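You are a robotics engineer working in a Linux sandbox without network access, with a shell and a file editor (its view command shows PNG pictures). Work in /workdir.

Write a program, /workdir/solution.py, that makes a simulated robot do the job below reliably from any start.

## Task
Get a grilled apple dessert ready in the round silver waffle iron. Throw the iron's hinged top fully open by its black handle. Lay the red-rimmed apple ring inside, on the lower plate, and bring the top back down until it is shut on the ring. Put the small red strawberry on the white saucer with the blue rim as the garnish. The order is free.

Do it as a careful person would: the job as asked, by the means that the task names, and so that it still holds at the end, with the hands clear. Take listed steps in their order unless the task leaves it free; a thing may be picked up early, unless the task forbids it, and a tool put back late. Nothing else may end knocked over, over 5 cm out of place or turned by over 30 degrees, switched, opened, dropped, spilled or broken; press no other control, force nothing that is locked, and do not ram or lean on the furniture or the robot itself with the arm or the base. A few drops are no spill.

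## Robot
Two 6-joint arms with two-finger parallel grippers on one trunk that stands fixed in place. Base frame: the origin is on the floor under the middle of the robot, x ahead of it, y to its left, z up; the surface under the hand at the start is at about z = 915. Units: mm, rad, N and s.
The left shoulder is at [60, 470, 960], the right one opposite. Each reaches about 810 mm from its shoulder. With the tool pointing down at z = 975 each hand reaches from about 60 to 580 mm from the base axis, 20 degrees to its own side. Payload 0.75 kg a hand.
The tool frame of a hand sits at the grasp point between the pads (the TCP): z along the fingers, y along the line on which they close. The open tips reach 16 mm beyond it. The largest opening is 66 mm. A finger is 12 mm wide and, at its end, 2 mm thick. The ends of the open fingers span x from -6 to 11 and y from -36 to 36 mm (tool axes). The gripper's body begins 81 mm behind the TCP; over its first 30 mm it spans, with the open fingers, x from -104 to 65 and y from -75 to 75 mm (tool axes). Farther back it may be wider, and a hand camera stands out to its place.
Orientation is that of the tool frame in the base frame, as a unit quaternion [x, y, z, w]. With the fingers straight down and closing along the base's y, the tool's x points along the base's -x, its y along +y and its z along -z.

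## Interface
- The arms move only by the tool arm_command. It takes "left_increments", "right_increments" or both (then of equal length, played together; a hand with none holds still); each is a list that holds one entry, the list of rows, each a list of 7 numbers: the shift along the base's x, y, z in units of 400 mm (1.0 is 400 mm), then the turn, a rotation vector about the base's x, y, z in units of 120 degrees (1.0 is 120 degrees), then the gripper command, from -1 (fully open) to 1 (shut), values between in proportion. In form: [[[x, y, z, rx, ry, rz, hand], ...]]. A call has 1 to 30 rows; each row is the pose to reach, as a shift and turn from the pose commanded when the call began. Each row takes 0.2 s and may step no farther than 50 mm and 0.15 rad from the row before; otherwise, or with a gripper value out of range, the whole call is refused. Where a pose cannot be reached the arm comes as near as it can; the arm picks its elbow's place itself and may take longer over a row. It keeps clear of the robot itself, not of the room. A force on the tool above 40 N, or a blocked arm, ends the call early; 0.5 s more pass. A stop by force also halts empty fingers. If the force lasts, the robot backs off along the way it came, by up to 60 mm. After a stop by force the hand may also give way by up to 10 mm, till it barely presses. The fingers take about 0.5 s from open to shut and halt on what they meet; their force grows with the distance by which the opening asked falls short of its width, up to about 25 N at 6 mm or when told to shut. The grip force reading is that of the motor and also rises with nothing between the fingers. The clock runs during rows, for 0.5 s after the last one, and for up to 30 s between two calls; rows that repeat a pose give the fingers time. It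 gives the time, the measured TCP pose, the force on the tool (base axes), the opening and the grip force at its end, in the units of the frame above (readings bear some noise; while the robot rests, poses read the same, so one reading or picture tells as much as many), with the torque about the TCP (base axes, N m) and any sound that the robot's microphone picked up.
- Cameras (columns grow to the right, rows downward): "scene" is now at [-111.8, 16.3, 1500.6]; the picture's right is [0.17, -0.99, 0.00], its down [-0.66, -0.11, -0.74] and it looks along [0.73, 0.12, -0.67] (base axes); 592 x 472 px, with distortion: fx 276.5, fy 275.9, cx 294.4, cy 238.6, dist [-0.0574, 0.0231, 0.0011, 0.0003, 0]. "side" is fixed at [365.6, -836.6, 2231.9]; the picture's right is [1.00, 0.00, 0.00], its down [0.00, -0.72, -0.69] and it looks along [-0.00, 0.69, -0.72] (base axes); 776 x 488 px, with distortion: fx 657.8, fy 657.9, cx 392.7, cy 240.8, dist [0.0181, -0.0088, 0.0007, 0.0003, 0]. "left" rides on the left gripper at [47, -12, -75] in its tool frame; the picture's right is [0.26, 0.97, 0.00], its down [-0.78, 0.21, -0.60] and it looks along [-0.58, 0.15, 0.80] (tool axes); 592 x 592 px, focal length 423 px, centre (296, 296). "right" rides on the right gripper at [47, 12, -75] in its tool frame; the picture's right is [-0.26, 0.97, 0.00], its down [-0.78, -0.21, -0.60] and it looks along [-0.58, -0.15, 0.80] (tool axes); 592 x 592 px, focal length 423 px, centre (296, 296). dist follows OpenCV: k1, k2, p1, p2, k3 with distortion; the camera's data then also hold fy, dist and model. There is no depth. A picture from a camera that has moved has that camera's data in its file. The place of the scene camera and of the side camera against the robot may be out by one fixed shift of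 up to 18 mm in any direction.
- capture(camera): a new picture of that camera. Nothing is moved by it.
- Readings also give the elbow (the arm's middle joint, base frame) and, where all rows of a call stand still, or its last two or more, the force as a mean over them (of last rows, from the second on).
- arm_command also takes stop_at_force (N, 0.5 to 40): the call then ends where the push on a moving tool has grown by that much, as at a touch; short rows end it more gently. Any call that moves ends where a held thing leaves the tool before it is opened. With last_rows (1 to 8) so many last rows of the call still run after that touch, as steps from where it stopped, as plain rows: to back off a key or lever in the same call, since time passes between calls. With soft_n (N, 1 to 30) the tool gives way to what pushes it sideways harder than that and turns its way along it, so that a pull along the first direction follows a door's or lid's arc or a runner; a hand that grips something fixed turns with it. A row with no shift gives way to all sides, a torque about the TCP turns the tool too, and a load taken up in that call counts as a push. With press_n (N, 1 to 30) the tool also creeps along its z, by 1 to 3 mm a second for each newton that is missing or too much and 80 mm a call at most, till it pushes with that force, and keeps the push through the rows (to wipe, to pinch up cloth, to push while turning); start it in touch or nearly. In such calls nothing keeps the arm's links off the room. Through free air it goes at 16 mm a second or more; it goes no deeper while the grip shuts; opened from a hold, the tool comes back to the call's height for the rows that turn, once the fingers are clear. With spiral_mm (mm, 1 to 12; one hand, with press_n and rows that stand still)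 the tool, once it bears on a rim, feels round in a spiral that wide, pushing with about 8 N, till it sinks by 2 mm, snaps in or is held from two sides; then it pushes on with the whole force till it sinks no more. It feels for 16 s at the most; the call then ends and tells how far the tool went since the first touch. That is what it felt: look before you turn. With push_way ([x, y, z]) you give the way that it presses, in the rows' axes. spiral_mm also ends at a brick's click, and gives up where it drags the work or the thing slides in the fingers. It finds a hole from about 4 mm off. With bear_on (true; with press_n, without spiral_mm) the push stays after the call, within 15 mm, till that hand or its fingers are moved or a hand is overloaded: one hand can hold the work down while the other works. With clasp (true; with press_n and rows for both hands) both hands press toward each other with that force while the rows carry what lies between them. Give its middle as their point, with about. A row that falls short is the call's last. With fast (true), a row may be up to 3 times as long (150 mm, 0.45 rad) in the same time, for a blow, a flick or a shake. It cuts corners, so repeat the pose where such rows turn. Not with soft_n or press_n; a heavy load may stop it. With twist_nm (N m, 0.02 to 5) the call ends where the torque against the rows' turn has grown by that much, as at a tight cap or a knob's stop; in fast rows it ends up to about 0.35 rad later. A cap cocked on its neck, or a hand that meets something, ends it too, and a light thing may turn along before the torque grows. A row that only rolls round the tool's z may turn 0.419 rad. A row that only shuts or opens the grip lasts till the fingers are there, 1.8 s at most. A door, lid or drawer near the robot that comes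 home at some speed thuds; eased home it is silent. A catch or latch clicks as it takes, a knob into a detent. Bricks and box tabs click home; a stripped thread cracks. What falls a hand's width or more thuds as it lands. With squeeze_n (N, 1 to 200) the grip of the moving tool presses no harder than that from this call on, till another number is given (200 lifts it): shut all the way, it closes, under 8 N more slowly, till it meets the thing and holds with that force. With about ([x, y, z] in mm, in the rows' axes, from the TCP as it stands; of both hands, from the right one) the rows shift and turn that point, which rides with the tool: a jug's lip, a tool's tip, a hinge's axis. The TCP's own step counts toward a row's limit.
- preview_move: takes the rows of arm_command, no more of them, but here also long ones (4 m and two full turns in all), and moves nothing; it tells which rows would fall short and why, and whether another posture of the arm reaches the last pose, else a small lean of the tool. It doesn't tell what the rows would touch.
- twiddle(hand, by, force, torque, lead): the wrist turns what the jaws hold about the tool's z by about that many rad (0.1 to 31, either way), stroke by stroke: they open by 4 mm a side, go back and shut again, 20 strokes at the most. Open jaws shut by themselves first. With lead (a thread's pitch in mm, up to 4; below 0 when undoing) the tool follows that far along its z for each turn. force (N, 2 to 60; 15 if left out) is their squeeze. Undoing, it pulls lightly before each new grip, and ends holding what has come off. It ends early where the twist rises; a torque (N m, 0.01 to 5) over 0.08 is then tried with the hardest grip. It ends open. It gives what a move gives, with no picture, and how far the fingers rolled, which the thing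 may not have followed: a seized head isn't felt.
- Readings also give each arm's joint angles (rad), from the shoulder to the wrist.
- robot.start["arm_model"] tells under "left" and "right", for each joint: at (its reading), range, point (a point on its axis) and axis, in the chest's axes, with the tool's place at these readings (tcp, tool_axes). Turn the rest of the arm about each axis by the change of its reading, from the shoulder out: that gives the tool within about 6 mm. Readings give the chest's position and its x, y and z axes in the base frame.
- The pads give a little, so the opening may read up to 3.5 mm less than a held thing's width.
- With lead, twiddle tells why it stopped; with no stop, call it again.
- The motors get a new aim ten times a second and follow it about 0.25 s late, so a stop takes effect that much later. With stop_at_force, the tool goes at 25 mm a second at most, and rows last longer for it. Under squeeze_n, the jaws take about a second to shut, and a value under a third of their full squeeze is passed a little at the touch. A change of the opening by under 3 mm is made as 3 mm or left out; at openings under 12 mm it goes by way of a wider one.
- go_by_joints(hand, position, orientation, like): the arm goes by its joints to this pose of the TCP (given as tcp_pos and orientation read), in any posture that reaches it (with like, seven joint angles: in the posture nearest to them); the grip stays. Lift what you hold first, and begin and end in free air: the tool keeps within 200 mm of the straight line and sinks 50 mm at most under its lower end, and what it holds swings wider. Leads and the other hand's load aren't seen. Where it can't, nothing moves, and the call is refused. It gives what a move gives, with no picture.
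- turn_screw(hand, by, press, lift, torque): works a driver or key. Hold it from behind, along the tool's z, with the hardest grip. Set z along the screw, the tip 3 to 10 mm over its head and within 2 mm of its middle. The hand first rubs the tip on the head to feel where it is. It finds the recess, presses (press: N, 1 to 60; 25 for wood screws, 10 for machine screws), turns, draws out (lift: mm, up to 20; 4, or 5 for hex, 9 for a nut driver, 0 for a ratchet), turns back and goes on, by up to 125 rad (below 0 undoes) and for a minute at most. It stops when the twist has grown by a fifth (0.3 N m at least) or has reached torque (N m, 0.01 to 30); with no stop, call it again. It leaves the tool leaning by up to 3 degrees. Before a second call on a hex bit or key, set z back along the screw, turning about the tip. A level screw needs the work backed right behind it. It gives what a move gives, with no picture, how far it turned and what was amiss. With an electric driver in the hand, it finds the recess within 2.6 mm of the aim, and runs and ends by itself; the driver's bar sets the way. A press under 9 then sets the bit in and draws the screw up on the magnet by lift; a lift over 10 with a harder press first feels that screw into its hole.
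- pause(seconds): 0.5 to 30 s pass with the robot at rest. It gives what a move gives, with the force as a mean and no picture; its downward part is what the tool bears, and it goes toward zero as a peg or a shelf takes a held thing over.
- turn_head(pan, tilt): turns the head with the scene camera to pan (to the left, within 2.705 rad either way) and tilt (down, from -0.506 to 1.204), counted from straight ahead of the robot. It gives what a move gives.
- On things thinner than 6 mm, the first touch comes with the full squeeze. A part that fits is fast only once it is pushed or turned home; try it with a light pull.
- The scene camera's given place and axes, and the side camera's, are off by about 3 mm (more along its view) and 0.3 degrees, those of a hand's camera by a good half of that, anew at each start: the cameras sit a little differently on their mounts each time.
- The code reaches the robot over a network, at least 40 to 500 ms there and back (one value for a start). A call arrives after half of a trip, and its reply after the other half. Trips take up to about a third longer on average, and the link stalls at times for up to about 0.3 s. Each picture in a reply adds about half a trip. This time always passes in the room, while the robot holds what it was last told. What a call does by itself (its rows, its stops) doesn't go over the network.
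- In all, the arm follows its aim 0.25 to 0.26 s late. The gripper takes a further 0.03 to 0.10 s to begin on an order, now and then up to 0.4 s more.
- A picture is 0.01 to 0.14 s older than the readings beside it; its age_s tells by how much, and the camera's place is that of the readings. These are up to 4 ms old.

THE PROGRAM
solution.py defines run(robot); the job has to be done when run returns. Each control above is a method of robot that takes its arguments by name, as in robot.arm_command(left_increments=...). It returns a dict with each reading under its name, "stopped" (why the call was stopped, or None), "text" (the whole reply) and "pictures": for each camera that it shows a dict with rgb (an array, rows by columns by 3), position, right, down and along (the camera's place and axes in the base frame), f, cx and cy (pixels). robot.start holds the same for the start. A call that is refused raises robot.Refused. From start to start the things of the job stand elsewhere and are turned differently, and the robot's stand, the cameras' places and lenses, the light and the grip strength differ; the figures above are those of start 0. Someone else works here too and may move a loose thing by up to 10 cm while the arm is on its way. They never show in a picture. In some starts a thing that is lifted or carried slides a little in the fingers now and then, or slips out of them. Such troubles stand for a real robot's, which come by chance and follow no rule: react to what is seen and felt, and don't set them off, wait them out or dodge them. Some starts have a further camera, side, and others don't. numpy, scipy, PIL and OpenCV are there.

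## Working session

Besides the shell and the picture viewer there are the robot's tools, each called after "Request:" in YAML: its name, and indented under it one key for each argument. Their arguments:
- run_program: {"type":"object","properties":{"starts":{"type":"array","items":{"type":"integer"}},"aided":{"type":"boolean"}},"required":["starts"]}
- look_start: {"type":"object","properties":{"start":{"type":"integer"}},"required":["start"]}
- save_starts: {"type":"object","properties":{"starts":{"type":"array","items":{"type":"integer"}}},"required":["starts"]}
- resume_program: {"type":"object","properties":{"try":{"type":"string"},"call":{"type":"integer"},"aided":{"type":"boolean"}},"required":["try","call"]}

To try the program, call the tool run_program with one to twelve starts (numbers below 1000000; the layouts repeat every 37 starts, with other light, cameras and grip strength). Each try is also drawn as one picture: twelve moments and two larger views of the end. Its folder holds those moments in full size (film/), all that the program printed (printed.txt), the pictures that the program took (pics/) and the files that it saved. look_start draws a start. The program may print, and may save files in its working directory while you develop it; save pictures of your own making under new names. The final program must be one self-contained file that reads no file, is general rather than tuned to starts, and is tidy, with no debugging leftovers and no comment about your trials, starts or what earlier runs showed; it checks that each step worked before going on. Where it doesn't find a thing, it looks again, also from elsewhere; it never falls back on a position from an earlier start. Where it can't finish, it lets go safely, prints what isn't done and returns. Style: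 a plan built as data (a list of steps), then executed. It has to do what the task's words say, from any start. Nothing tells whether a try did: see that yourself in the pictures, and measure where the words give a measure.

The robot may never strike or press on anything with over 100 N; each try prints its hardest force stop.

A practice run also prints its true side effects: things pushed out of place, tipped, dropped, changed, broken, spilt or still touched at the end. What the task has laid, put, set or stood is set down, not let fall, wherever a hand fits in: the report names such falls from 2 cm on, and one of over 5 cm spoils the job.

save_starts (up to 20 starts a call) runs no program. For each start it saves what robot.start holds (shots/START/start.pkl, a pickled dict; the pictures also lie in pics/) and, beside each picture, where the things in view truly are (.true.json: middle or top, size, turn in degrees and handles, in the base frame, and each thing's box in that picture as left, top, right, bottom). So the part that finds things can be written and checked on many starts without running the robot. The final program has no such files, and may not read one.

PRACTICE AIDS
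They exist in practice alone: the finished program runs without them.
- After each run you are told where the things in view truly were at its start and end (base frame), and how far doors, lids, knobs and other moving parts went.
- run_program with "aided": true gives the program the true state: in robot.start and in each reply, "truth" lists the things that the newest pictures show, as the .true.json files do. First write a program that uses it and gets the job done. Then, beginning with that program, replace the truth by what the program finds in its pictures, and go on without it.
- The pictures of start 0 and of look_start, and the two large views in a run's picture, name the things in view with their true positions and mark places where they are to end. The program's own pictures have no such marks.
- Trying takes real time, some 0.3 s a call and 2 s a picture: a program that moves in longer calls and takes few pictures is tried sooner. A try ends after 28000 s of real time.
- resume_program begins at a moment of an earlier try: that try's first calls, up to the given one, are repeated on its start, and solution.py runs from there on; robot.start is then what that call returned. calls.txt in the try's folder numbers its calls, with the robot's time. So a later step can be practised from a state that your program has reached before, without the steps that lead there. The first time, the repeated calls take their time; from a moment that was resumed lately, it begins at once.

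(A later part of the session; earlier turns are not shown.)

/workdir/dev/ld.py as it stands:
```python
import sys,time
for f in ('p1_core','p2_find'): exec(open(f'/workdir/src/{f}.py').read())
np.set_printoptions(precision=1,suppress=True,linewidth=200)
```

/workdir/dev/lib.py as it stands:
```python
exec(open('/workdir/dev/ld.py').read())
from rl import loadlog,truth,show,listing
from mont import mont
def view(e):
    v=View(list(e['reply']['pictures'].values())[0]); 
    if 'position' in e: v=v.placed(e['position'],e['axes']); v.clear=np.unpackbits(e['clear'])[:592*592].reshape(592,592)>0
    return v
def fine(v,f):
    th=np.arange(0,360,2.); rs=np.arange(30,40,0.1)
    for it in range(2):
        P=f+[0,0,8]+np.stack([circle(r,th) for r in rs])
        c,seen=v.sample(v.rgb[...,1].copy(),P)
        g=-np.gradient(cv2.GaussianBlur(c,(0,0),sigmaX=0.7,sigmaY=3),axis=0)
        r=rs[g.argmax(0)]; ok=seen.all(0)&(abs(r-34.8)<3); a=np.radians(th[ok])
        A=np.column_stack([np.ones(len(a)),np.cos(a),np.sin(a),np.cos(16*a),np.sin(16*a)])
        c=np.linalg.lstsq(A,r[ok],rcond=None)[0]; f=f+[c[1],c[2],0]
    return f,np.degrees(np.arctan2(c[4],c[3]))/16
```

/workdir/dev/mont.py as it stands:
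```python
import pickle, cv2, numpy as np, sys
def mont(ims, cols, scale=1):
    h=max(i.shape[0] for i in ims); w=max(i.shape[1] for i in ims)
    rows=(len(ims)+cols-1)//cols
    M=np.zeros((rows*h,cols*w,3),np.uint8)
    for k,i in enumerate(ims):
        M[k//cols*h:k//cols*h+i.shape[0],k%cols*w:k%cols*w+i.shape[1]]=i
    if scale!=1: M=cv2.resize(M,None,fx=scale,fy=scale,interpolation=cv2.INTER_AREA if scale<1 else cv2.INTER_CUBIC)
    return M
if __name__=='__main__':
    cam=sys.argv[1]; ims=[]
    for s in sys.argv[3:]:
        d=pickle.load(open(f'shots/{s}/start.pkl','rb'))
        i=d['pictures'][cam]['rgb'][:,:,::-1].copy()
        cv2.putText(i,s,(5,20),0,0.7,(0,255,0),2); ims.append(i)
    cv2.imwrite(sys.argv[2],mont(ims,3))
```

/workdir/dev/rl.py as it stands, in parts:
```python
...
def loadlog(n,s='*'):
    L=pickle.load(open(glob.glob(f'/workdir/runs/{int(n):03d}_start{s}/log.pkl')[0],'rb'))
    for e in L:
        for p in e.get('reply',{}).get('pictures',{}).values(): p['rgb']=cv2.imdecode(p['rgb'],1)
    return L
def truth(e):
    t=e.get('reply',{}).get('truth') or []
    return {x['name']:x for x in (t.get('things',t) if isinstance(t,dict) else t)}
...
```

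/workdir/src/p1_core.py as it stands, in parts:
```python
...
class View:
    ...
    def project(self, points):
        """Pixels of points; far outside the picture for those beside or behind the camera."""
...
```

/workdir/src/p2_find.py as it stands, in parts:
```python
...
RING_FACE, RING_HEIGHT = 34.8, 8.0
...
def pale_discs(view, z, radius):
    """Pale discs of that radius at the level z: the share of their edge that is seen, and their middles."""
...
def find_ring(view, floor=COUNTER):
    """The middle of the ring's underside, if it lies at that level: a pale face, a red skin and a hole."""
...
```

Request:
run_program:
  starts: [43,45,46,48,51,53,57,61]
  aided: true

```text
start 43: the program ran to its end; ended at 413 s after 207 calls; force stops 0; side effects: hulled strawberry was let fall 4 cm into its place; picture: runs/016_start43/film.png
truly, at the start (base frame, mm): waffle iron lid middle [543.0, 260.0, 1001.0], turned to -0.0 degrees (shut 0.0, open 100.0); apple ring middle [420.0, 45.0, 919.0], turned 123.0 degrees; hulled strawberry middle [502.0, -151.0, 930.0], turned 93.0 degrees; china saucer middle [326.0, -213.0, 927.0], turned 4.0 degrees; waffle iron power button middle [421.0, 282.0, 940.0], slid to -0.0 (shut 0.0, open 3.0); corn cup middle [587.0, -491.0, 953.0], turned -140.0 degrees; waffle iron middle [553.0, 260.0, 957.0], turned -90.0 degrees; spice drawer middle [490.0, -575.0, 777.0], slid to 0.0 (shut 0.0, open 384.0); frother start button middle [606.0, -710.0, 946.0], slid to -0.0 (shut 0.0, open 3.0); popper power button middle [654.0, -258.0, 984.0], slid to -0.0 (shut 0.0, open 3.0)
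truly, at the end (base frame, mm): waffle iron lid middle [543.0, 260.0, 1001.0], turned to -0.0 degrees (shut 0.0, open 100.0); apple ring middle [555.0, 261.0, 970.0], turned -179.0 degrees; hulled strawberry middle [350.0, -191.0, 941.0], turned 120.0 degrees; china saucer middle [326.0, -213.0, 927.0], turned 4.0 degrees; waffle iron power button middle [421.0, 282.0, 940.0], slid to -0.0 (shut 0.0, open 3.0); corn cup middle [587.0, -491.0, 953.0], turned -140.0 degrees
truly, parts that move: waffle iron lid turns from 0 (shut) to 100 (open) degrees: -0 at the start, -0 to 100 on the way, -0 at the end; waffle iron power button slides from 0 (shut) to 3 (open) mm: -0 at the start, -0 to -0 on the way, -0 at the end; spice drawer slides from 0 (shut) to 384 (open) mm: 0 at the start, 0 to 0 on the way, 0 at the end; frother start button slides from 0 (shut) to 3 (open) mm: -0 at the start, -0 to -0 on the way, -0 at the end; popper power button slides from 0 (shut) to 3 (open) mm: -0 at the start, -0 to -0 on the way, -0 at the end; popper hood turns from 0 (shut) to 110 (open) degrees: -0 at the start, -0 to -0 on the way, -0 at the end; candle drawer slides from 0 (shut) to 384 (open) mm: 0 at the start, 0 to 0 on the way, 0 at the end
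To put the strawberry on the saucer: injected drop
While getting clear: the strawberry isn't in the fingers
To lay the ring on the plate: injected drop
While getting clear: the apple ring isn't in the fingers
To lay the ring on the plate: the iron is no longer where it was
The dessert is ready.

start 45: the program ran to its end; ended at 261 s after 135 calls; force stops 0; side effects: hulled strawberry was let fall 3 cm into its place; picture: runs/016_start45/film.png
truly, at the start (base frame, mm): waffle iron lid middle [543.0, 310.0, 1001.0], turned to -0.0 degrees (shut 0.0, open 100.0); apple ring middle [464.0, 117.0, 919.0], turned -2.0 degrees; hulled strawberry middle [324.0, -212.0, 930.0], turned 77.0 degrees; china saucer middle [498.0, -144.0, 927.0], turned -83.0 degrees; waffle iron power button middle [421.0, 332.0, 940.0], slid to -0.0 (shut 0.0, open 3.0); corn cup middle [587.0, -441.0, 953.0], turned -140.0 degrees; waffle iron middle [553.0, 310.0, 957.0], turned -90.0 degrees; frother start button middle [606.0, -660.0, 946.0], slid to -0.0 (shut 0.0, open 3.0); spice drawer middle [490.0, -525.0, 777.0], slid to 0.0 (shut 0.0, open 384.0)
truly, at the end (base frame, mm): waffle iron lid middle [543.0, 310.0, 1001.0], turned to -0.0 degrees (shut 0.0, open 100.0); apple ring middle [555.0, 312.0, 970.0], turned 71.0 degrees; hulled strawberry middle [484.0, -150.0, 939.0], turned 70.0 degrees; china saucer middle [498.0, -144.0, 927.0], turned -83.0 degrees; waffle iron power button middle [421.0, 332.0, 940.0], slid to -0.0 (shut 0.0, open 3.0)
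truly, parts that move: waffle iron lid turns from 0 (shut) to 100 (open) degrees: -0 at the start, -0 to 100 on the way, -0 at the end; waffle iron power button slides from 0 (shut) to 3 (open) mm: -0 at the start, -0 to -0 on the way, -0 at the end; frother start button slides from 0 (shut) to 3 (open) mm: -0 at the start, -0 to -0 on the way, -0 at the end; spice drawer slides from 0 (shut) to 384 (open) mm: 0 at the start, 0 to 0 on the way, 0 at the end; popper power button slides from 0 (shut) to 3 (open) mm: -0 at the start, -0 to -0 on the way, -0 at the end; popper hood turns from 0 (shut) to 110 (open) degrees: -0 at the start, -0 to -0 on the way, -0 at the end; candle drawer slides from 0 (shut) to 384 (open) mm: 0 at the start, 0 to 0 on the way, 0 at the end
To put the strawberry on the saucer: injected drop
While getting clear: the strawberry isn't in the fingers
To throw the iron open: the iron is no longer where it was
To lay the ring on the plate: injected drop
While getting clear: the apple ring isn't in the fingers
The dessert is ready.

start 46: the program ran to its end; ended at 486 s after 237 calls; force stops 0; side effects: none; picture: runs/016_start46/film.png
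truly, at the start (base frame, mm): waffle iron lid middle [543.0, 260.0, 1001.0], turned to -0.0 degrees (shut 0.0, open 100.0); apple ring middle [447.0, 89.0, 919.0], turned -150.0 degrees; hulled strawberry middle [492.0, -48.0, 930.0], turned -13.0 degrees; china saucer middle [437.0, -241.0, 927.0], turned -88.0 degrees; waffle iron power button middle [421.0, 282.0, 940.0], slid to -0.0 (shut 0.0, open 3.0); corn cup middle [587.0, -491.0, 953.0], turned -140.0 degrees; waffle iron middle [553.0, 260.0, 957.0], turned -90.0 degrees; spice drawer middle [490.0, -575.0, 777.0], slid to 0.0 (shut 0.0, open 384.0); frother start button middle [606.0, -710.0, 946.0], slid to -0.0 (shut 0.0, open 3.0); popper power button middle [654.0, -258.0, 984.0], slid to -0.0 (shut 0.0, open 3.0)
truly, at the end (base frame, mm): waffle iron lid middle [691.0, 260.0, 1108.0], turned to 100.0 degrees (shut 0.0, open 100.0); apple ring middle [504.0, 215.0, 982.0], turned -155.0 degrees; waffle iron top [550.0, 260.0, 966.0], turned -90.0 degrees; hulled strawberry middle [443.0, -237.0, 939.0], turned -28.0 degrees; china saucer middle [437.0, -241.0, 927.0], turned -88.0 degrees; waffle iron power button middle [421.0, 282.0, 940.0], slid to -0.0 (shut 0.0, open 3.0); corn cup middle [587.0, -491.0, 953.0], turned -140.0 degrees
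truly, parts that move: waffle iron lid turns from 0 (shut) to 100 (open) degrees: -0 at the start, -0 to 100 on the way, 100 at the end; waffle iron power button slides from 0 (shut) to 3 (open) mm: -0 at the start, -0 to -0 on the way, -0 at the end; spice drawer slides from 0 (shut) to 384 (open) mm: 0 at the start, 0 to 0 on the way, 0 at the end; frother start button slides from 0 (shut) to 3 (open) mm: -0 at the start, -0 to -0 on the way, -0 at the end; popper power button slides from 0 (shut) to 3 (open) mm: -0 at the start, -0 to -0 on the way, -0 at the end; popper hood turns from 0 (shut) to 110 (open) degrees: -0 at the start, -0 to -0 on the way, -0 at the end; candle drawer slides from 0 (shut) to 384 (open) mm: 0 at the start, 0 to 0 on the way, 0 at the end; stand mixer beater turns from 0 (shut) to 180 (open) degrees: 0 at the start, 0 to 0 on the way, 0 at the end
To put the strawberry on the saucer: the strawberry is no longer where it was
To put the strawberry on the saucer: injected drop
While getting clear: the strawberry isn't in the fingers
To lay the ring on the plate: injected drop
While getting clear: the apple ring isn't in the fingers
To lay the ring on the plate: the ring can't be found
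To lay the ring on the plate: the ring can't be found
To lay the ring on the plate: the apple ring is no longer where it was
To lay the ring on the plate: the apple ring is no longer where it was
To lay the ring on the plate: the ring can't be found
Not done: lay the ring on the plate; shut the iron on the ring

start 48: the program ran to its end; ended at 398 s after 218 calls; force stops 0; side effects: none; picture: runs/016_start48/film.png
truly, at the start (base frame, mm): waffle iron lid middle [543.0, 310.0, 1001.0], turned to -0.0 degrees (shut 0.0, open 100.0); apple ring middle [349.0, 128.0, 919.0], turned -133.0 degrees; hulled strawberry middle [367.0, -130.0, 930.0], turned -26.0 degrees; china saucer middle [469.0, -273.0, 927.0], turned -151.0 degrees; waffle iron power button middle [421.0, 332.0, 940.0], slid to -0.0 (shut 0.0, open 3.0); corn cup middle [587.0, -441.0, 953.0], turned -140.0 degrees; waffle iron middle [553.0, 310.0, 957.0], turned -90.0 degrees; frother start button middle [606.0, -660.0, 946.0], slid to -0.0 (shut 0.0, open 3.0); spice drawer middle [490.0, -525.0, 777.0], slid to 0.0 (shut 0.0, open 384.0)
truly, at the end (base frame, mm): waffle iron lid middle [543.0, 310.0, 1001.0], turned to -0.0 degrees (shut 0.0, open 100.0); apple ring middle [554.0, 309.0, 970.0], turned -112.0 degrees; hulled strawberry middle [420.0, -302.0, 939.0], turned -52.0 degrees; china saucer middle [418.0, -302.0, 927.0], turned -150.0 degrees; waffle iron power button middle [421.0, 332.0, 940.0], slid to -0.0 (shut 0.0, open 3.0)
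truly, parts that move: waffle iron lid turns from 0 (shut) to 100 (open) degrees: -0 at the start, -0 to 100 on the way, -0 at the end; waffle iron power button slides from 0 (shut) to 3 (open) mm: -0 at the start, -0 to -0 on the way, -0 at the end; frother start button slides from 0 (shut) to 3 (open) mm: -0 at the start, -0 to -0 on the way, -0 at the end; spice drawer slides from 0 (shut) to 384 (open) mm: 0 at the start, 0 to 0 on the way, 0 at the end; popper power button slides from 0 (shut) to 3 (open) mm: -0 at the start, -0 to -0 on the way, -0 at the end; popper hood turns from 0 (shut) to 110 (open) degrees: -0 at the start, -0 to -0 on the way, -0 at the end; candle drawer slides from 0 (shut) to 384 (open) mm: 0 at the start, 0 to 0 on the way, 0 at the end
To put the strawberry on the saucer: injected drop
While getting clear: the strawberry isn't in the fingers
To lay the ring on the plate: injected drop
While getting clear: the apple ring isn't in the fingers
To lay the ring on the plate: the iron is no longer where it was
The dessert is ready.

start 51: the program ran to its end; ended at 332 s after 171 calls; force stops 0; side effects: none; picture: runs/016_start51/film.png
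truly, at the start (base frame, mm): waffle iron lid middle [543.0, 310.0, 1001.0], turned to -0.0 degrees (shut 0.0, open 100.0); apple ring middle [364.0, 11.0, 919.0], turned 118.0 degrees; hulled strawberry middle [488.0, -29.0, 930.0], turned -147.0 degrees; china saucer middle [362.0, -186.0, 927.0], turned -66.0 degrees; waffle iron power button middle [421.0, 332.0, 940.0], slid to -0.0 (shut 0.0, open 3.0); corn cup middle [587.0, -441.0, 953.0], turned -140.0 degrees; waffle iron middle [553.0, 310.0, 957.0], turned -90.0 degrees; frother start button middle [606.0, -660.0, 946.0], slid to -0.0 (shut 0.0, open 3.0); spice drawer middle [490.0, -525.0, 777.0], slid to 0.0 (shut 0.0, open 384.0)
truly, at the end (base frame, mm): waffle iron lid middle [543.0, 310.0, 1001.0], turned to -0.0 degrees (shut 0.0, open 100.0); apple ring middle [556.0, 311.0, 970.0], turned 145.0 degrees; hulled strawberry middle [359.0, -187.0, 939.0], turned -149.0 degrees; china saucer middle [362.0, -186.0, 927.0], turned -66.0 degrees; waffle iron power button middle [421.0, 332.0, 940.0], slid to -0.0 (shut 0.0, open 3.0)
truly, parts that move: waffle iron lid turns from 0 (shut) to 100 (open) degrees: -0 at the start, -0 to 100 on the way, -0 at the end; waffle iron power button slides from 0 (shut) to 3 (open) mm: -0 at the start, -0 to -0 on the way, -0 at the end; frother start button slides from 0 (shut) to 3 (open) mm: -0 at the start, -0 to -0 on the way, -0 at the end; spice drawer slides from 0 (shut) to 384 (open) mm: 0 at the start, 0 to 0 on the way, 0 at the end; popper power button slides from 0 (shut) to 3 (open) mm: -0 at the start, -0 to -0 on the way, -0 at the end; popper hood turns from 0 (shut) to 110 (open) degrees: -0 at the start, -0 to -0 on the way,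 -0 at the end; candle drawer slides from 0 (shut) to 384 (open) mm: 0 at the start, 0 to 0 on the way, 0 at the end
To put the strawberry on the saucer: injected drop
While getting clear: the strawberry isn't in the fingers
To throw the iron open: the iron is no longer where it was
To lay the ring on the plate: injected drop
While getting clear: the apple ring isn't in the fingers
The dessert is ready.

start 53: the program ran to its end; ended at 286 s after 151 calls; force stops 0; side effects: none; picture: runs/016_start53/film.png
truly, at the start (base frame, mm): waffle iron lid middle [543.0, 360.0, 1001.0], turned to -0.0 degrees (shut 0.0, open 100.0); apple ring middle [313.0, 222.0, 919.0], turned -101.0 degrees; hulled strawberry middle [306.0, 50.0, 930.0], turned -36.0 degrees; china saucer middle [404.0, -297.0, 927.0], turned 10.0 degrees; waffle iron power button middle [421.0, 382.0, 940.0], slid to -0.0 (shut 0.0, open 3.0); waffle iron middle [553.0, 360.0, 957.0], turned -90.0 degrees; corn cup middle [587.0, -391.0, 953.0], turned -140.0 degrees; frother start button middle [606.0, -610.0, 946.0], slid to -0.0 (shut 0.0, open 3.0); spice drawer middle [490.0, -475.0, 777.0], slid to 0.0 (shut 0.0, open 384.0); frother jug middle [680.0, -635.0, 1005.0], turned -90.0 degrees
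truly, at the end (base frame, mm): waffle iron lid middle [543.0, 360.0, 1001.0], turned to -0.0 degrees (shut 0.0, open 100.0); apple ring middle [555.0, 358.0, 970.0], turned -30.0 degrees; hulled strawberry middle [403.0, -296.0, 939.0], turned -77.0 degrees; china saucer middle [404.0, -297.0, 927.0], turned 10.0 degrees; waffle iron power button middle [421.0, 382.0, 940.0], slid to -0.0 (shut 0.0, open 3.0); waffle iron middle [553.0, 360.0, 957.0], turned -90.0 degrees
truly, parts that move: waffle iron lid turns from 0 (shut) to 100 (open) degrees: -0 at the start, -0 to 100 on the way, -0 at the end; waffle iron power button slides from 0 (shut) to 3 (open) mm: -0 at the start, -0 to -0 on the way, -0 at the end; frother start button slides from 0 (shut) to 3 (open) mm: -0 at the start, -0 to -0 on the way, -0 at the end; spice drawer slides from 0 (shut) to 384 (open) mm: 0 at the start, 0 to 0 on the way, 0 at the end; popper power button slides from 0 (shut) to 3 (open) mm: -0 at the start, -0 to -0 on the way, -0 at the end; candle drawer slides from 0 (shut) to 384 (open) mm: 0 at the start, 0 to 0 on the way, 0 at the end; popper hood turns from 0 (shut) to 110 (open) degrees: -0 at the start, -0 to -0 on the way, -0 at the end
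To put the strawberry on the saucer: injected drop
While getting clear: the strawberry isn't in the fingers
To lay the ring on the plate: injected drop
While getting clear: the apple ring isn't in the fingers
The dessert is ready.

start 57: the program ran to its end; ended at 330 s after 153 calls; force stops 0; side effects: hulled strawberry was let fall 4 cm into its place; picture: runs/016_start57/film.png
truly, at the start (base frame, mm): waffle iron lid middle [543.0, 410.0, 1001.0], turned to -0.0 degrees (shut 0.0, open 100.0); apple ring middle [320.0, 187.0, 919.0], turned 21.0 degrees; hulled strawberry middle [460.0, 64.0, 930.0], turned 72.0 degrees; china saucer middle [436.0, -74.0, 927.0], turned -60.0 degrees; waffle iron power button middle [421.0, 432.0, 940.0], slid to -0.0 (shut 0.0, open 3.0); waffle iron middle [553.0, 410.0, 957.0], turned -90.0 degrees; frother start button middle [606.0, -560.0, 946.0], slid to -0.0 (shut 0.0, open 3.0); corn cup middle [587.0, -341.0, 953.0], turned -140.0 degrees; spice drawer middle [490.0, -425.0, 777.0], slid to 0.0 (shut 0.0, open 384.0); frother jug middle [680.0, -585.0, 1005.0], turned -90.0 degrees; milk frother middle [666.0, -560.0, 929.0], turned -90.0 degrees; candle drawer middle [490.0, 325.0, 777.0], slid to 0.0 (shut 0.0, open 384.0)
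truly, at the end (base frame, mm): waffle iron lid middle [543.0, 410.0, 1001.0], turned to -0.0 degrees (shut 0.0, open 100.0); apple ring middle [552.0, 413.0, 970.0], turned 44.0 degrees; hulled strawberry middle [432.0, -67.0, 939.0], turned 62.0 degrees; china saucer middle [436.0, -74.0, 927.0], turned -60.0 degrees; waffle iron power button middle [421.0, 432.0, 940.0], slid to -0.0 (shut 0.0, open 3.0); waffle iron middle [552.0, 410.0, 957.0], turned -90.0 degrees
truly, parts that move: waffle iron lid turns from 0 (shut) to 100 (open) degrees: -0 at the start, -0 to 100 on the way, -0 at the end; waffle iron power button slides from 0 (shut) to 3 (open) mm: -0 at the start, -0 to -0 on the way, -0 at the end; frother start button slides from 0 (shut) to 3 (open) mm: -0 at the start, -0 to -0 on the way, -0 at the end; spice drawer slides from 0 (shut) to 384 (open) mm: 0 at the start, 0 to 0 on the way, 0 at the end; candle drawer slides from 0 (shut) to 384 (open) mm: 0 at the start, 0 to 0 on the way, 0 at the end; popper power button slides from 0 (shut) to 3 (open) mm: -0 at the start, -0 to -0 on the way, -0 at the end; popper hood turns from 0 (shut) to 110 (open) degrees: -0 at the start, -0 to -0 on the way, -0 at the end
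To put the strawberry on the saucer: injected drop
While getting clear: the strawberry isn't in the fingers
To lay the ring on the plate: the apple ring is no longer where it was
To lay the ring on the plate: injected drop
While getting clear: the apple ring isn't in the fingers
The dessert is ready.

start 61: the program ran to its end; ended at 303 s after 148 calls; force stops 0; side effects: hulled strawberry was let fall 4 cm into its place; picture: runs/016_start61/film.png
truly, at the start (base frame, mm): waffle iron lid middle [543.0, 310.0, 1001.0], turned to -0.0 degrees (shut 0.0, open 100.0); apple ring middle [503.0, 95.0, 919.0], turned 176.0 degrees; hulled strawberry middle [416.0, 33.0, 930.0], turned -98.0 degrees; china saucer middle [476.0, -145.0, 927.0], turned -83.0 degrees; waffle iron power button middle [421.0, 332.0, 940.0], slid to -0.0 (shut 0.0, open 3.0); corn cup middle [587.0, -441.0, 953.0], turned -140.0 degrees; waffle iron middle [553.0, 310.0, 957.0], turned -90.0 degrees; frother start button middle [606.0, -660.0, 946.0], slid to -0.0 (shut 0.0, open 3.0); spice drawer middle [490.0, -525.0, 777.0], slid to 0.0 (shut 0.0, open 384.0)
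truly, at the end (base frame, mm): waffle iron lid middle [691.0, 310.0, 1108.0], turned to 100.0 degrees (shut 0.0, open 100.0); apple ring middle [515.0, 236.0, 988.0], turned 178.0 degrees; waffle iron top [550.0, 310.0, 966.0], turned -90.0 degrees; hulled strawberry middle [490.0, -163.0, 937.0], turned -161.0 degrees; china saucer middle [476.0, -145.0, 927.0], turned -83.0 degrees; waffle iron power button middle [421.0, 332.0, 940.0], slid to -0.0 (shut 0.0, open 3.0)
truly, parts that move: waffle iron lid turns from 0 (shut) to 100 (open) degrees: -0 at the start, -0 to 100 on the way, 100 at the end; waffle iron power button slides from 0 (shut) to 3 (open) mm: -0 at the start, -0 to -0 on the way, -0 at the end; frother start button slides from 0 (shut) to 3 (open) mm: -0 at the start, -0 to -0 on the way, -0 at the end; spice drawer slides from 0 (shut) to 384 (open) mm: 0 at the start, 0 to 0 on the way, 0 at the end; popper power button slides from 0 (shut) to 3 (open) mm: -0 at the start, -0 to -0 on the way, -0 at the end; candle drawer slides from 0 (shut) to 384 (open) mm: 0 at the start, 0 to 0 on the way, 0 at the end; popper hood turns from 0 (shut) to 110 (open) degrees: -0 at the start, -0 to -0 on the way, -0 at the end; stand mixer beater turns from 0 (shut) to 180 (open) degrees: 0 at the start, 0 to 0 on the way, 0 at the end
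To put the strawberry on the saucer: injected drop
While getting clear: the strawberry isn't in the fingers
To throw the iron open: the iron is no longer where it was
To lay the ring on the plate: injected drop
While getting clear: the apple ring isn't in the fingers
To lay the ring on the plate: the apple ring is no longer where it was
To lay the ring on the plate: the apple ring is no longer where it was
To lay the ring on the plate: the apple ring is no longer where it was
To lay the ring on the plate: the ring can't be found
To lay the ring on the plate: the apple ring is no longer where it was
Not done: lay the ring on the plate; shut the iron on the ring
```

```bash
cd /workdir/dev; python3 rep.py 16 | grep -v "^016" | sed 's/lid shows[^|]*|//g; s/[0-9]*:angle[^|]*|//g; s/[0-9]*:button[^|]*|//g; s/[0-9]*:TROUBLE plan[^|]*|//; s/TROUBLE//g' | cut -c1-420; cat > b10.py <<'E'
exec(open("lib.py").read())
ims=[]
for s in (46,61):
    L=loadlog(16,s); i0=[i for i,e in enumerate(L) if e['kind']=='note' and 'drop at' in e['text']][-1]
    idx=[i for i,e in enumerate(L) if i>i0 and e['kind']=='capture'][:2]
    print(truth(L[idx[0]])['apple ring'])
    v=view(L[idx[0]]); ims.append(v.rgb[30:430,96:496,::-1].astype(np.uint8))
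    for z in (966,972,978,984,990): print(z,find_ring(v,z),[(round(a,2),b) for a,b in pale_discs(v,z+8,RING_FACE)])
    v=view(L[idx[1]]); u=v.project(truth(L[idx[0]])['apple ring']['centre']).astype(int)
    ims.append(cv2.resize(v.rgb[u[1]-60:u[1]+60,u[0]-60:u[0]+60,::-1].astype(np.uint8),(400,400)))
cv2.imwrite('m1.png',mont(ims,4,0.9))
E
python3 b10.py
```

```text
     10:garnish right 12 | 25: drop at 344.6 -207. 982.6 | 28: injected drop |    93:trial -59 54.9 54.9 | 105:trial -41 52.8 52.8 | 116:trial -50 52.8 52.8 | 125:trial -32 59.1 59.1 | 131: drop at 458.9 146.2 1017.6 | 134: injected drop | 176:trial -59 59.4 59.4 | 183: the iron is no longer where it was | 215:trial -59 59.4 59.1 | 225: 243:angle 99.4 0.1 -2. 0.1
     10:garnish right 12 | 23: drop at 481.6 -155.2 976.2 | 26: injected drop |  43: the iron is no longer where it was |    102:trial -50 60.0 60.0 | 109: drop at 480.4 236.5 1016.2 | 112: injected drop | 135:trial -48 58.4 58.4 | 144: 162:angle 100.2 0.3 -3.5 0.4
     10:garnish right 24 | 13:close in None | 14: the strawberry is no longer where it was | 20:garnish right 18 | 36: drop at 464.2 -113.2 968.  | 39: injected drop | 47:garnish right 12 |    132:trial -54 53.8 53.5 | 142:trial -36 59.7 59.7 | 148: drop at 473.8 219.7 1015.5 | 151: injected drop | 161:search ring None | 164:search ring None | 167:search ring None | 170:search ring None | 173:search ring None | 178:s
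     10:garnish right 12 | 24: drop at 380.3 -165.7 968.2 | 27: injected drop | 35:garnish right 12 |    118:trial -59 54.1 54.1 | 127:trial -41 58.5 58.5 | 133: drop at 425.1 221.4 1013.9 | 136: injected drop | 175:trial -54 52.8 52.8 | 184:trial -36 58.1 58.1 | 191: the iron is no longer where it was | 223:trial -54 54.5 54.5 | 232:trial -36 58.5 58.5 | 240: 258:angle 99.6 -0.3 0. -0.6
     10:garnish right 22 | 23: drop at 360.3 -191.1 978.3 | 26: injected drop |  42: the iron is no longer where it was |    102:trial -65 52.4 52.4 | 114:trial -47 59.9 59.6 | 121: drop at 454.2 190.4 1014.  | 124: injected drop | 166:trial -50 54.0 54.0 | 178:trial -32 58.0 58.0 | 185: 203:angle 99.1 0.2 -1.5 0.7
     10:garnish right 14 | 28: drop at 318.8 -35. 968.1 | 31: injected drop | 39:garnish right 12 |    123:trial -54 59.8 59.8 | 130: drop at 388.9 288.9 1003.3 | 133: injected drop | 156:trial -42 58.9 58.9 | 163: 181:angle 99.4 -0.1 -1.7 0.7
     10:garnish left 34 | 25: drop at 421.2 -55.7 979.7 | 28: injected drop |    84: the apple ring is no longer where it was | 106:trial -57 55.6 55.8 | 115:trial -39 58.6 58.6 | 122: drop at 436.7 342.8 1016.6 | 125: injected drop | 148:trial -42 53.9 53.9 | 158:trial -24 58.0 58.0 | 165: 183:angle 100.6 -0.5 -1.3 -1.9
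     10:garnish right 22 | 23: drop at 465.3 -130.5 979.6 | 26: injected drop |  43: the iron is no longer where it was |    101:trial -49 53.8 53.8 | 112:trial -31 58.7 58.7 | 118: drop at 494.3 247.2 1015.9 | 121: injected drop | 134:close in None | 135: the apple ring is no longer where it was | 143:close in None | 144: the apple ring is no longer where it was | 155:close in None | 156: the apple ring is no longer
{'name': 'apple ring', 'centre': [504.0, 215.0, 982.0], 'size': [72.0, 68.0, 8.0], 'yaw': -155.0, 'tilt': 21, 'foot_top_z': [962.0, 1002.0]}
966 None []
972 None []
978 None []
984 None []
990 None []
{'name': 'apple ring', 'centre': [515.0, 236.0, 988.0], 'size': [72.0, 68.0, 8.0], 'yaw': 178.0, 'tilt': 0, 'foot_top_z': [984.0, 992.0]}
966 [533.1 238.4 966. ] [(0.71, array([533.1, 238.4, 974. ]))]
972 [524.  238.6 972. ] [(1.0, array([524. , 238.6, 980. ]))]
978 [518.1 239.  978. ] [(1.0, array([518.1, 239. , 986. ]))]
984 [512.1 239.5 984. ] [(1.0, array([512.1, 239.5, 992. ]))]
990 [506.2 239.9 990. ] [(1.0, array([506.2, 239.9, 998. ]))]
```

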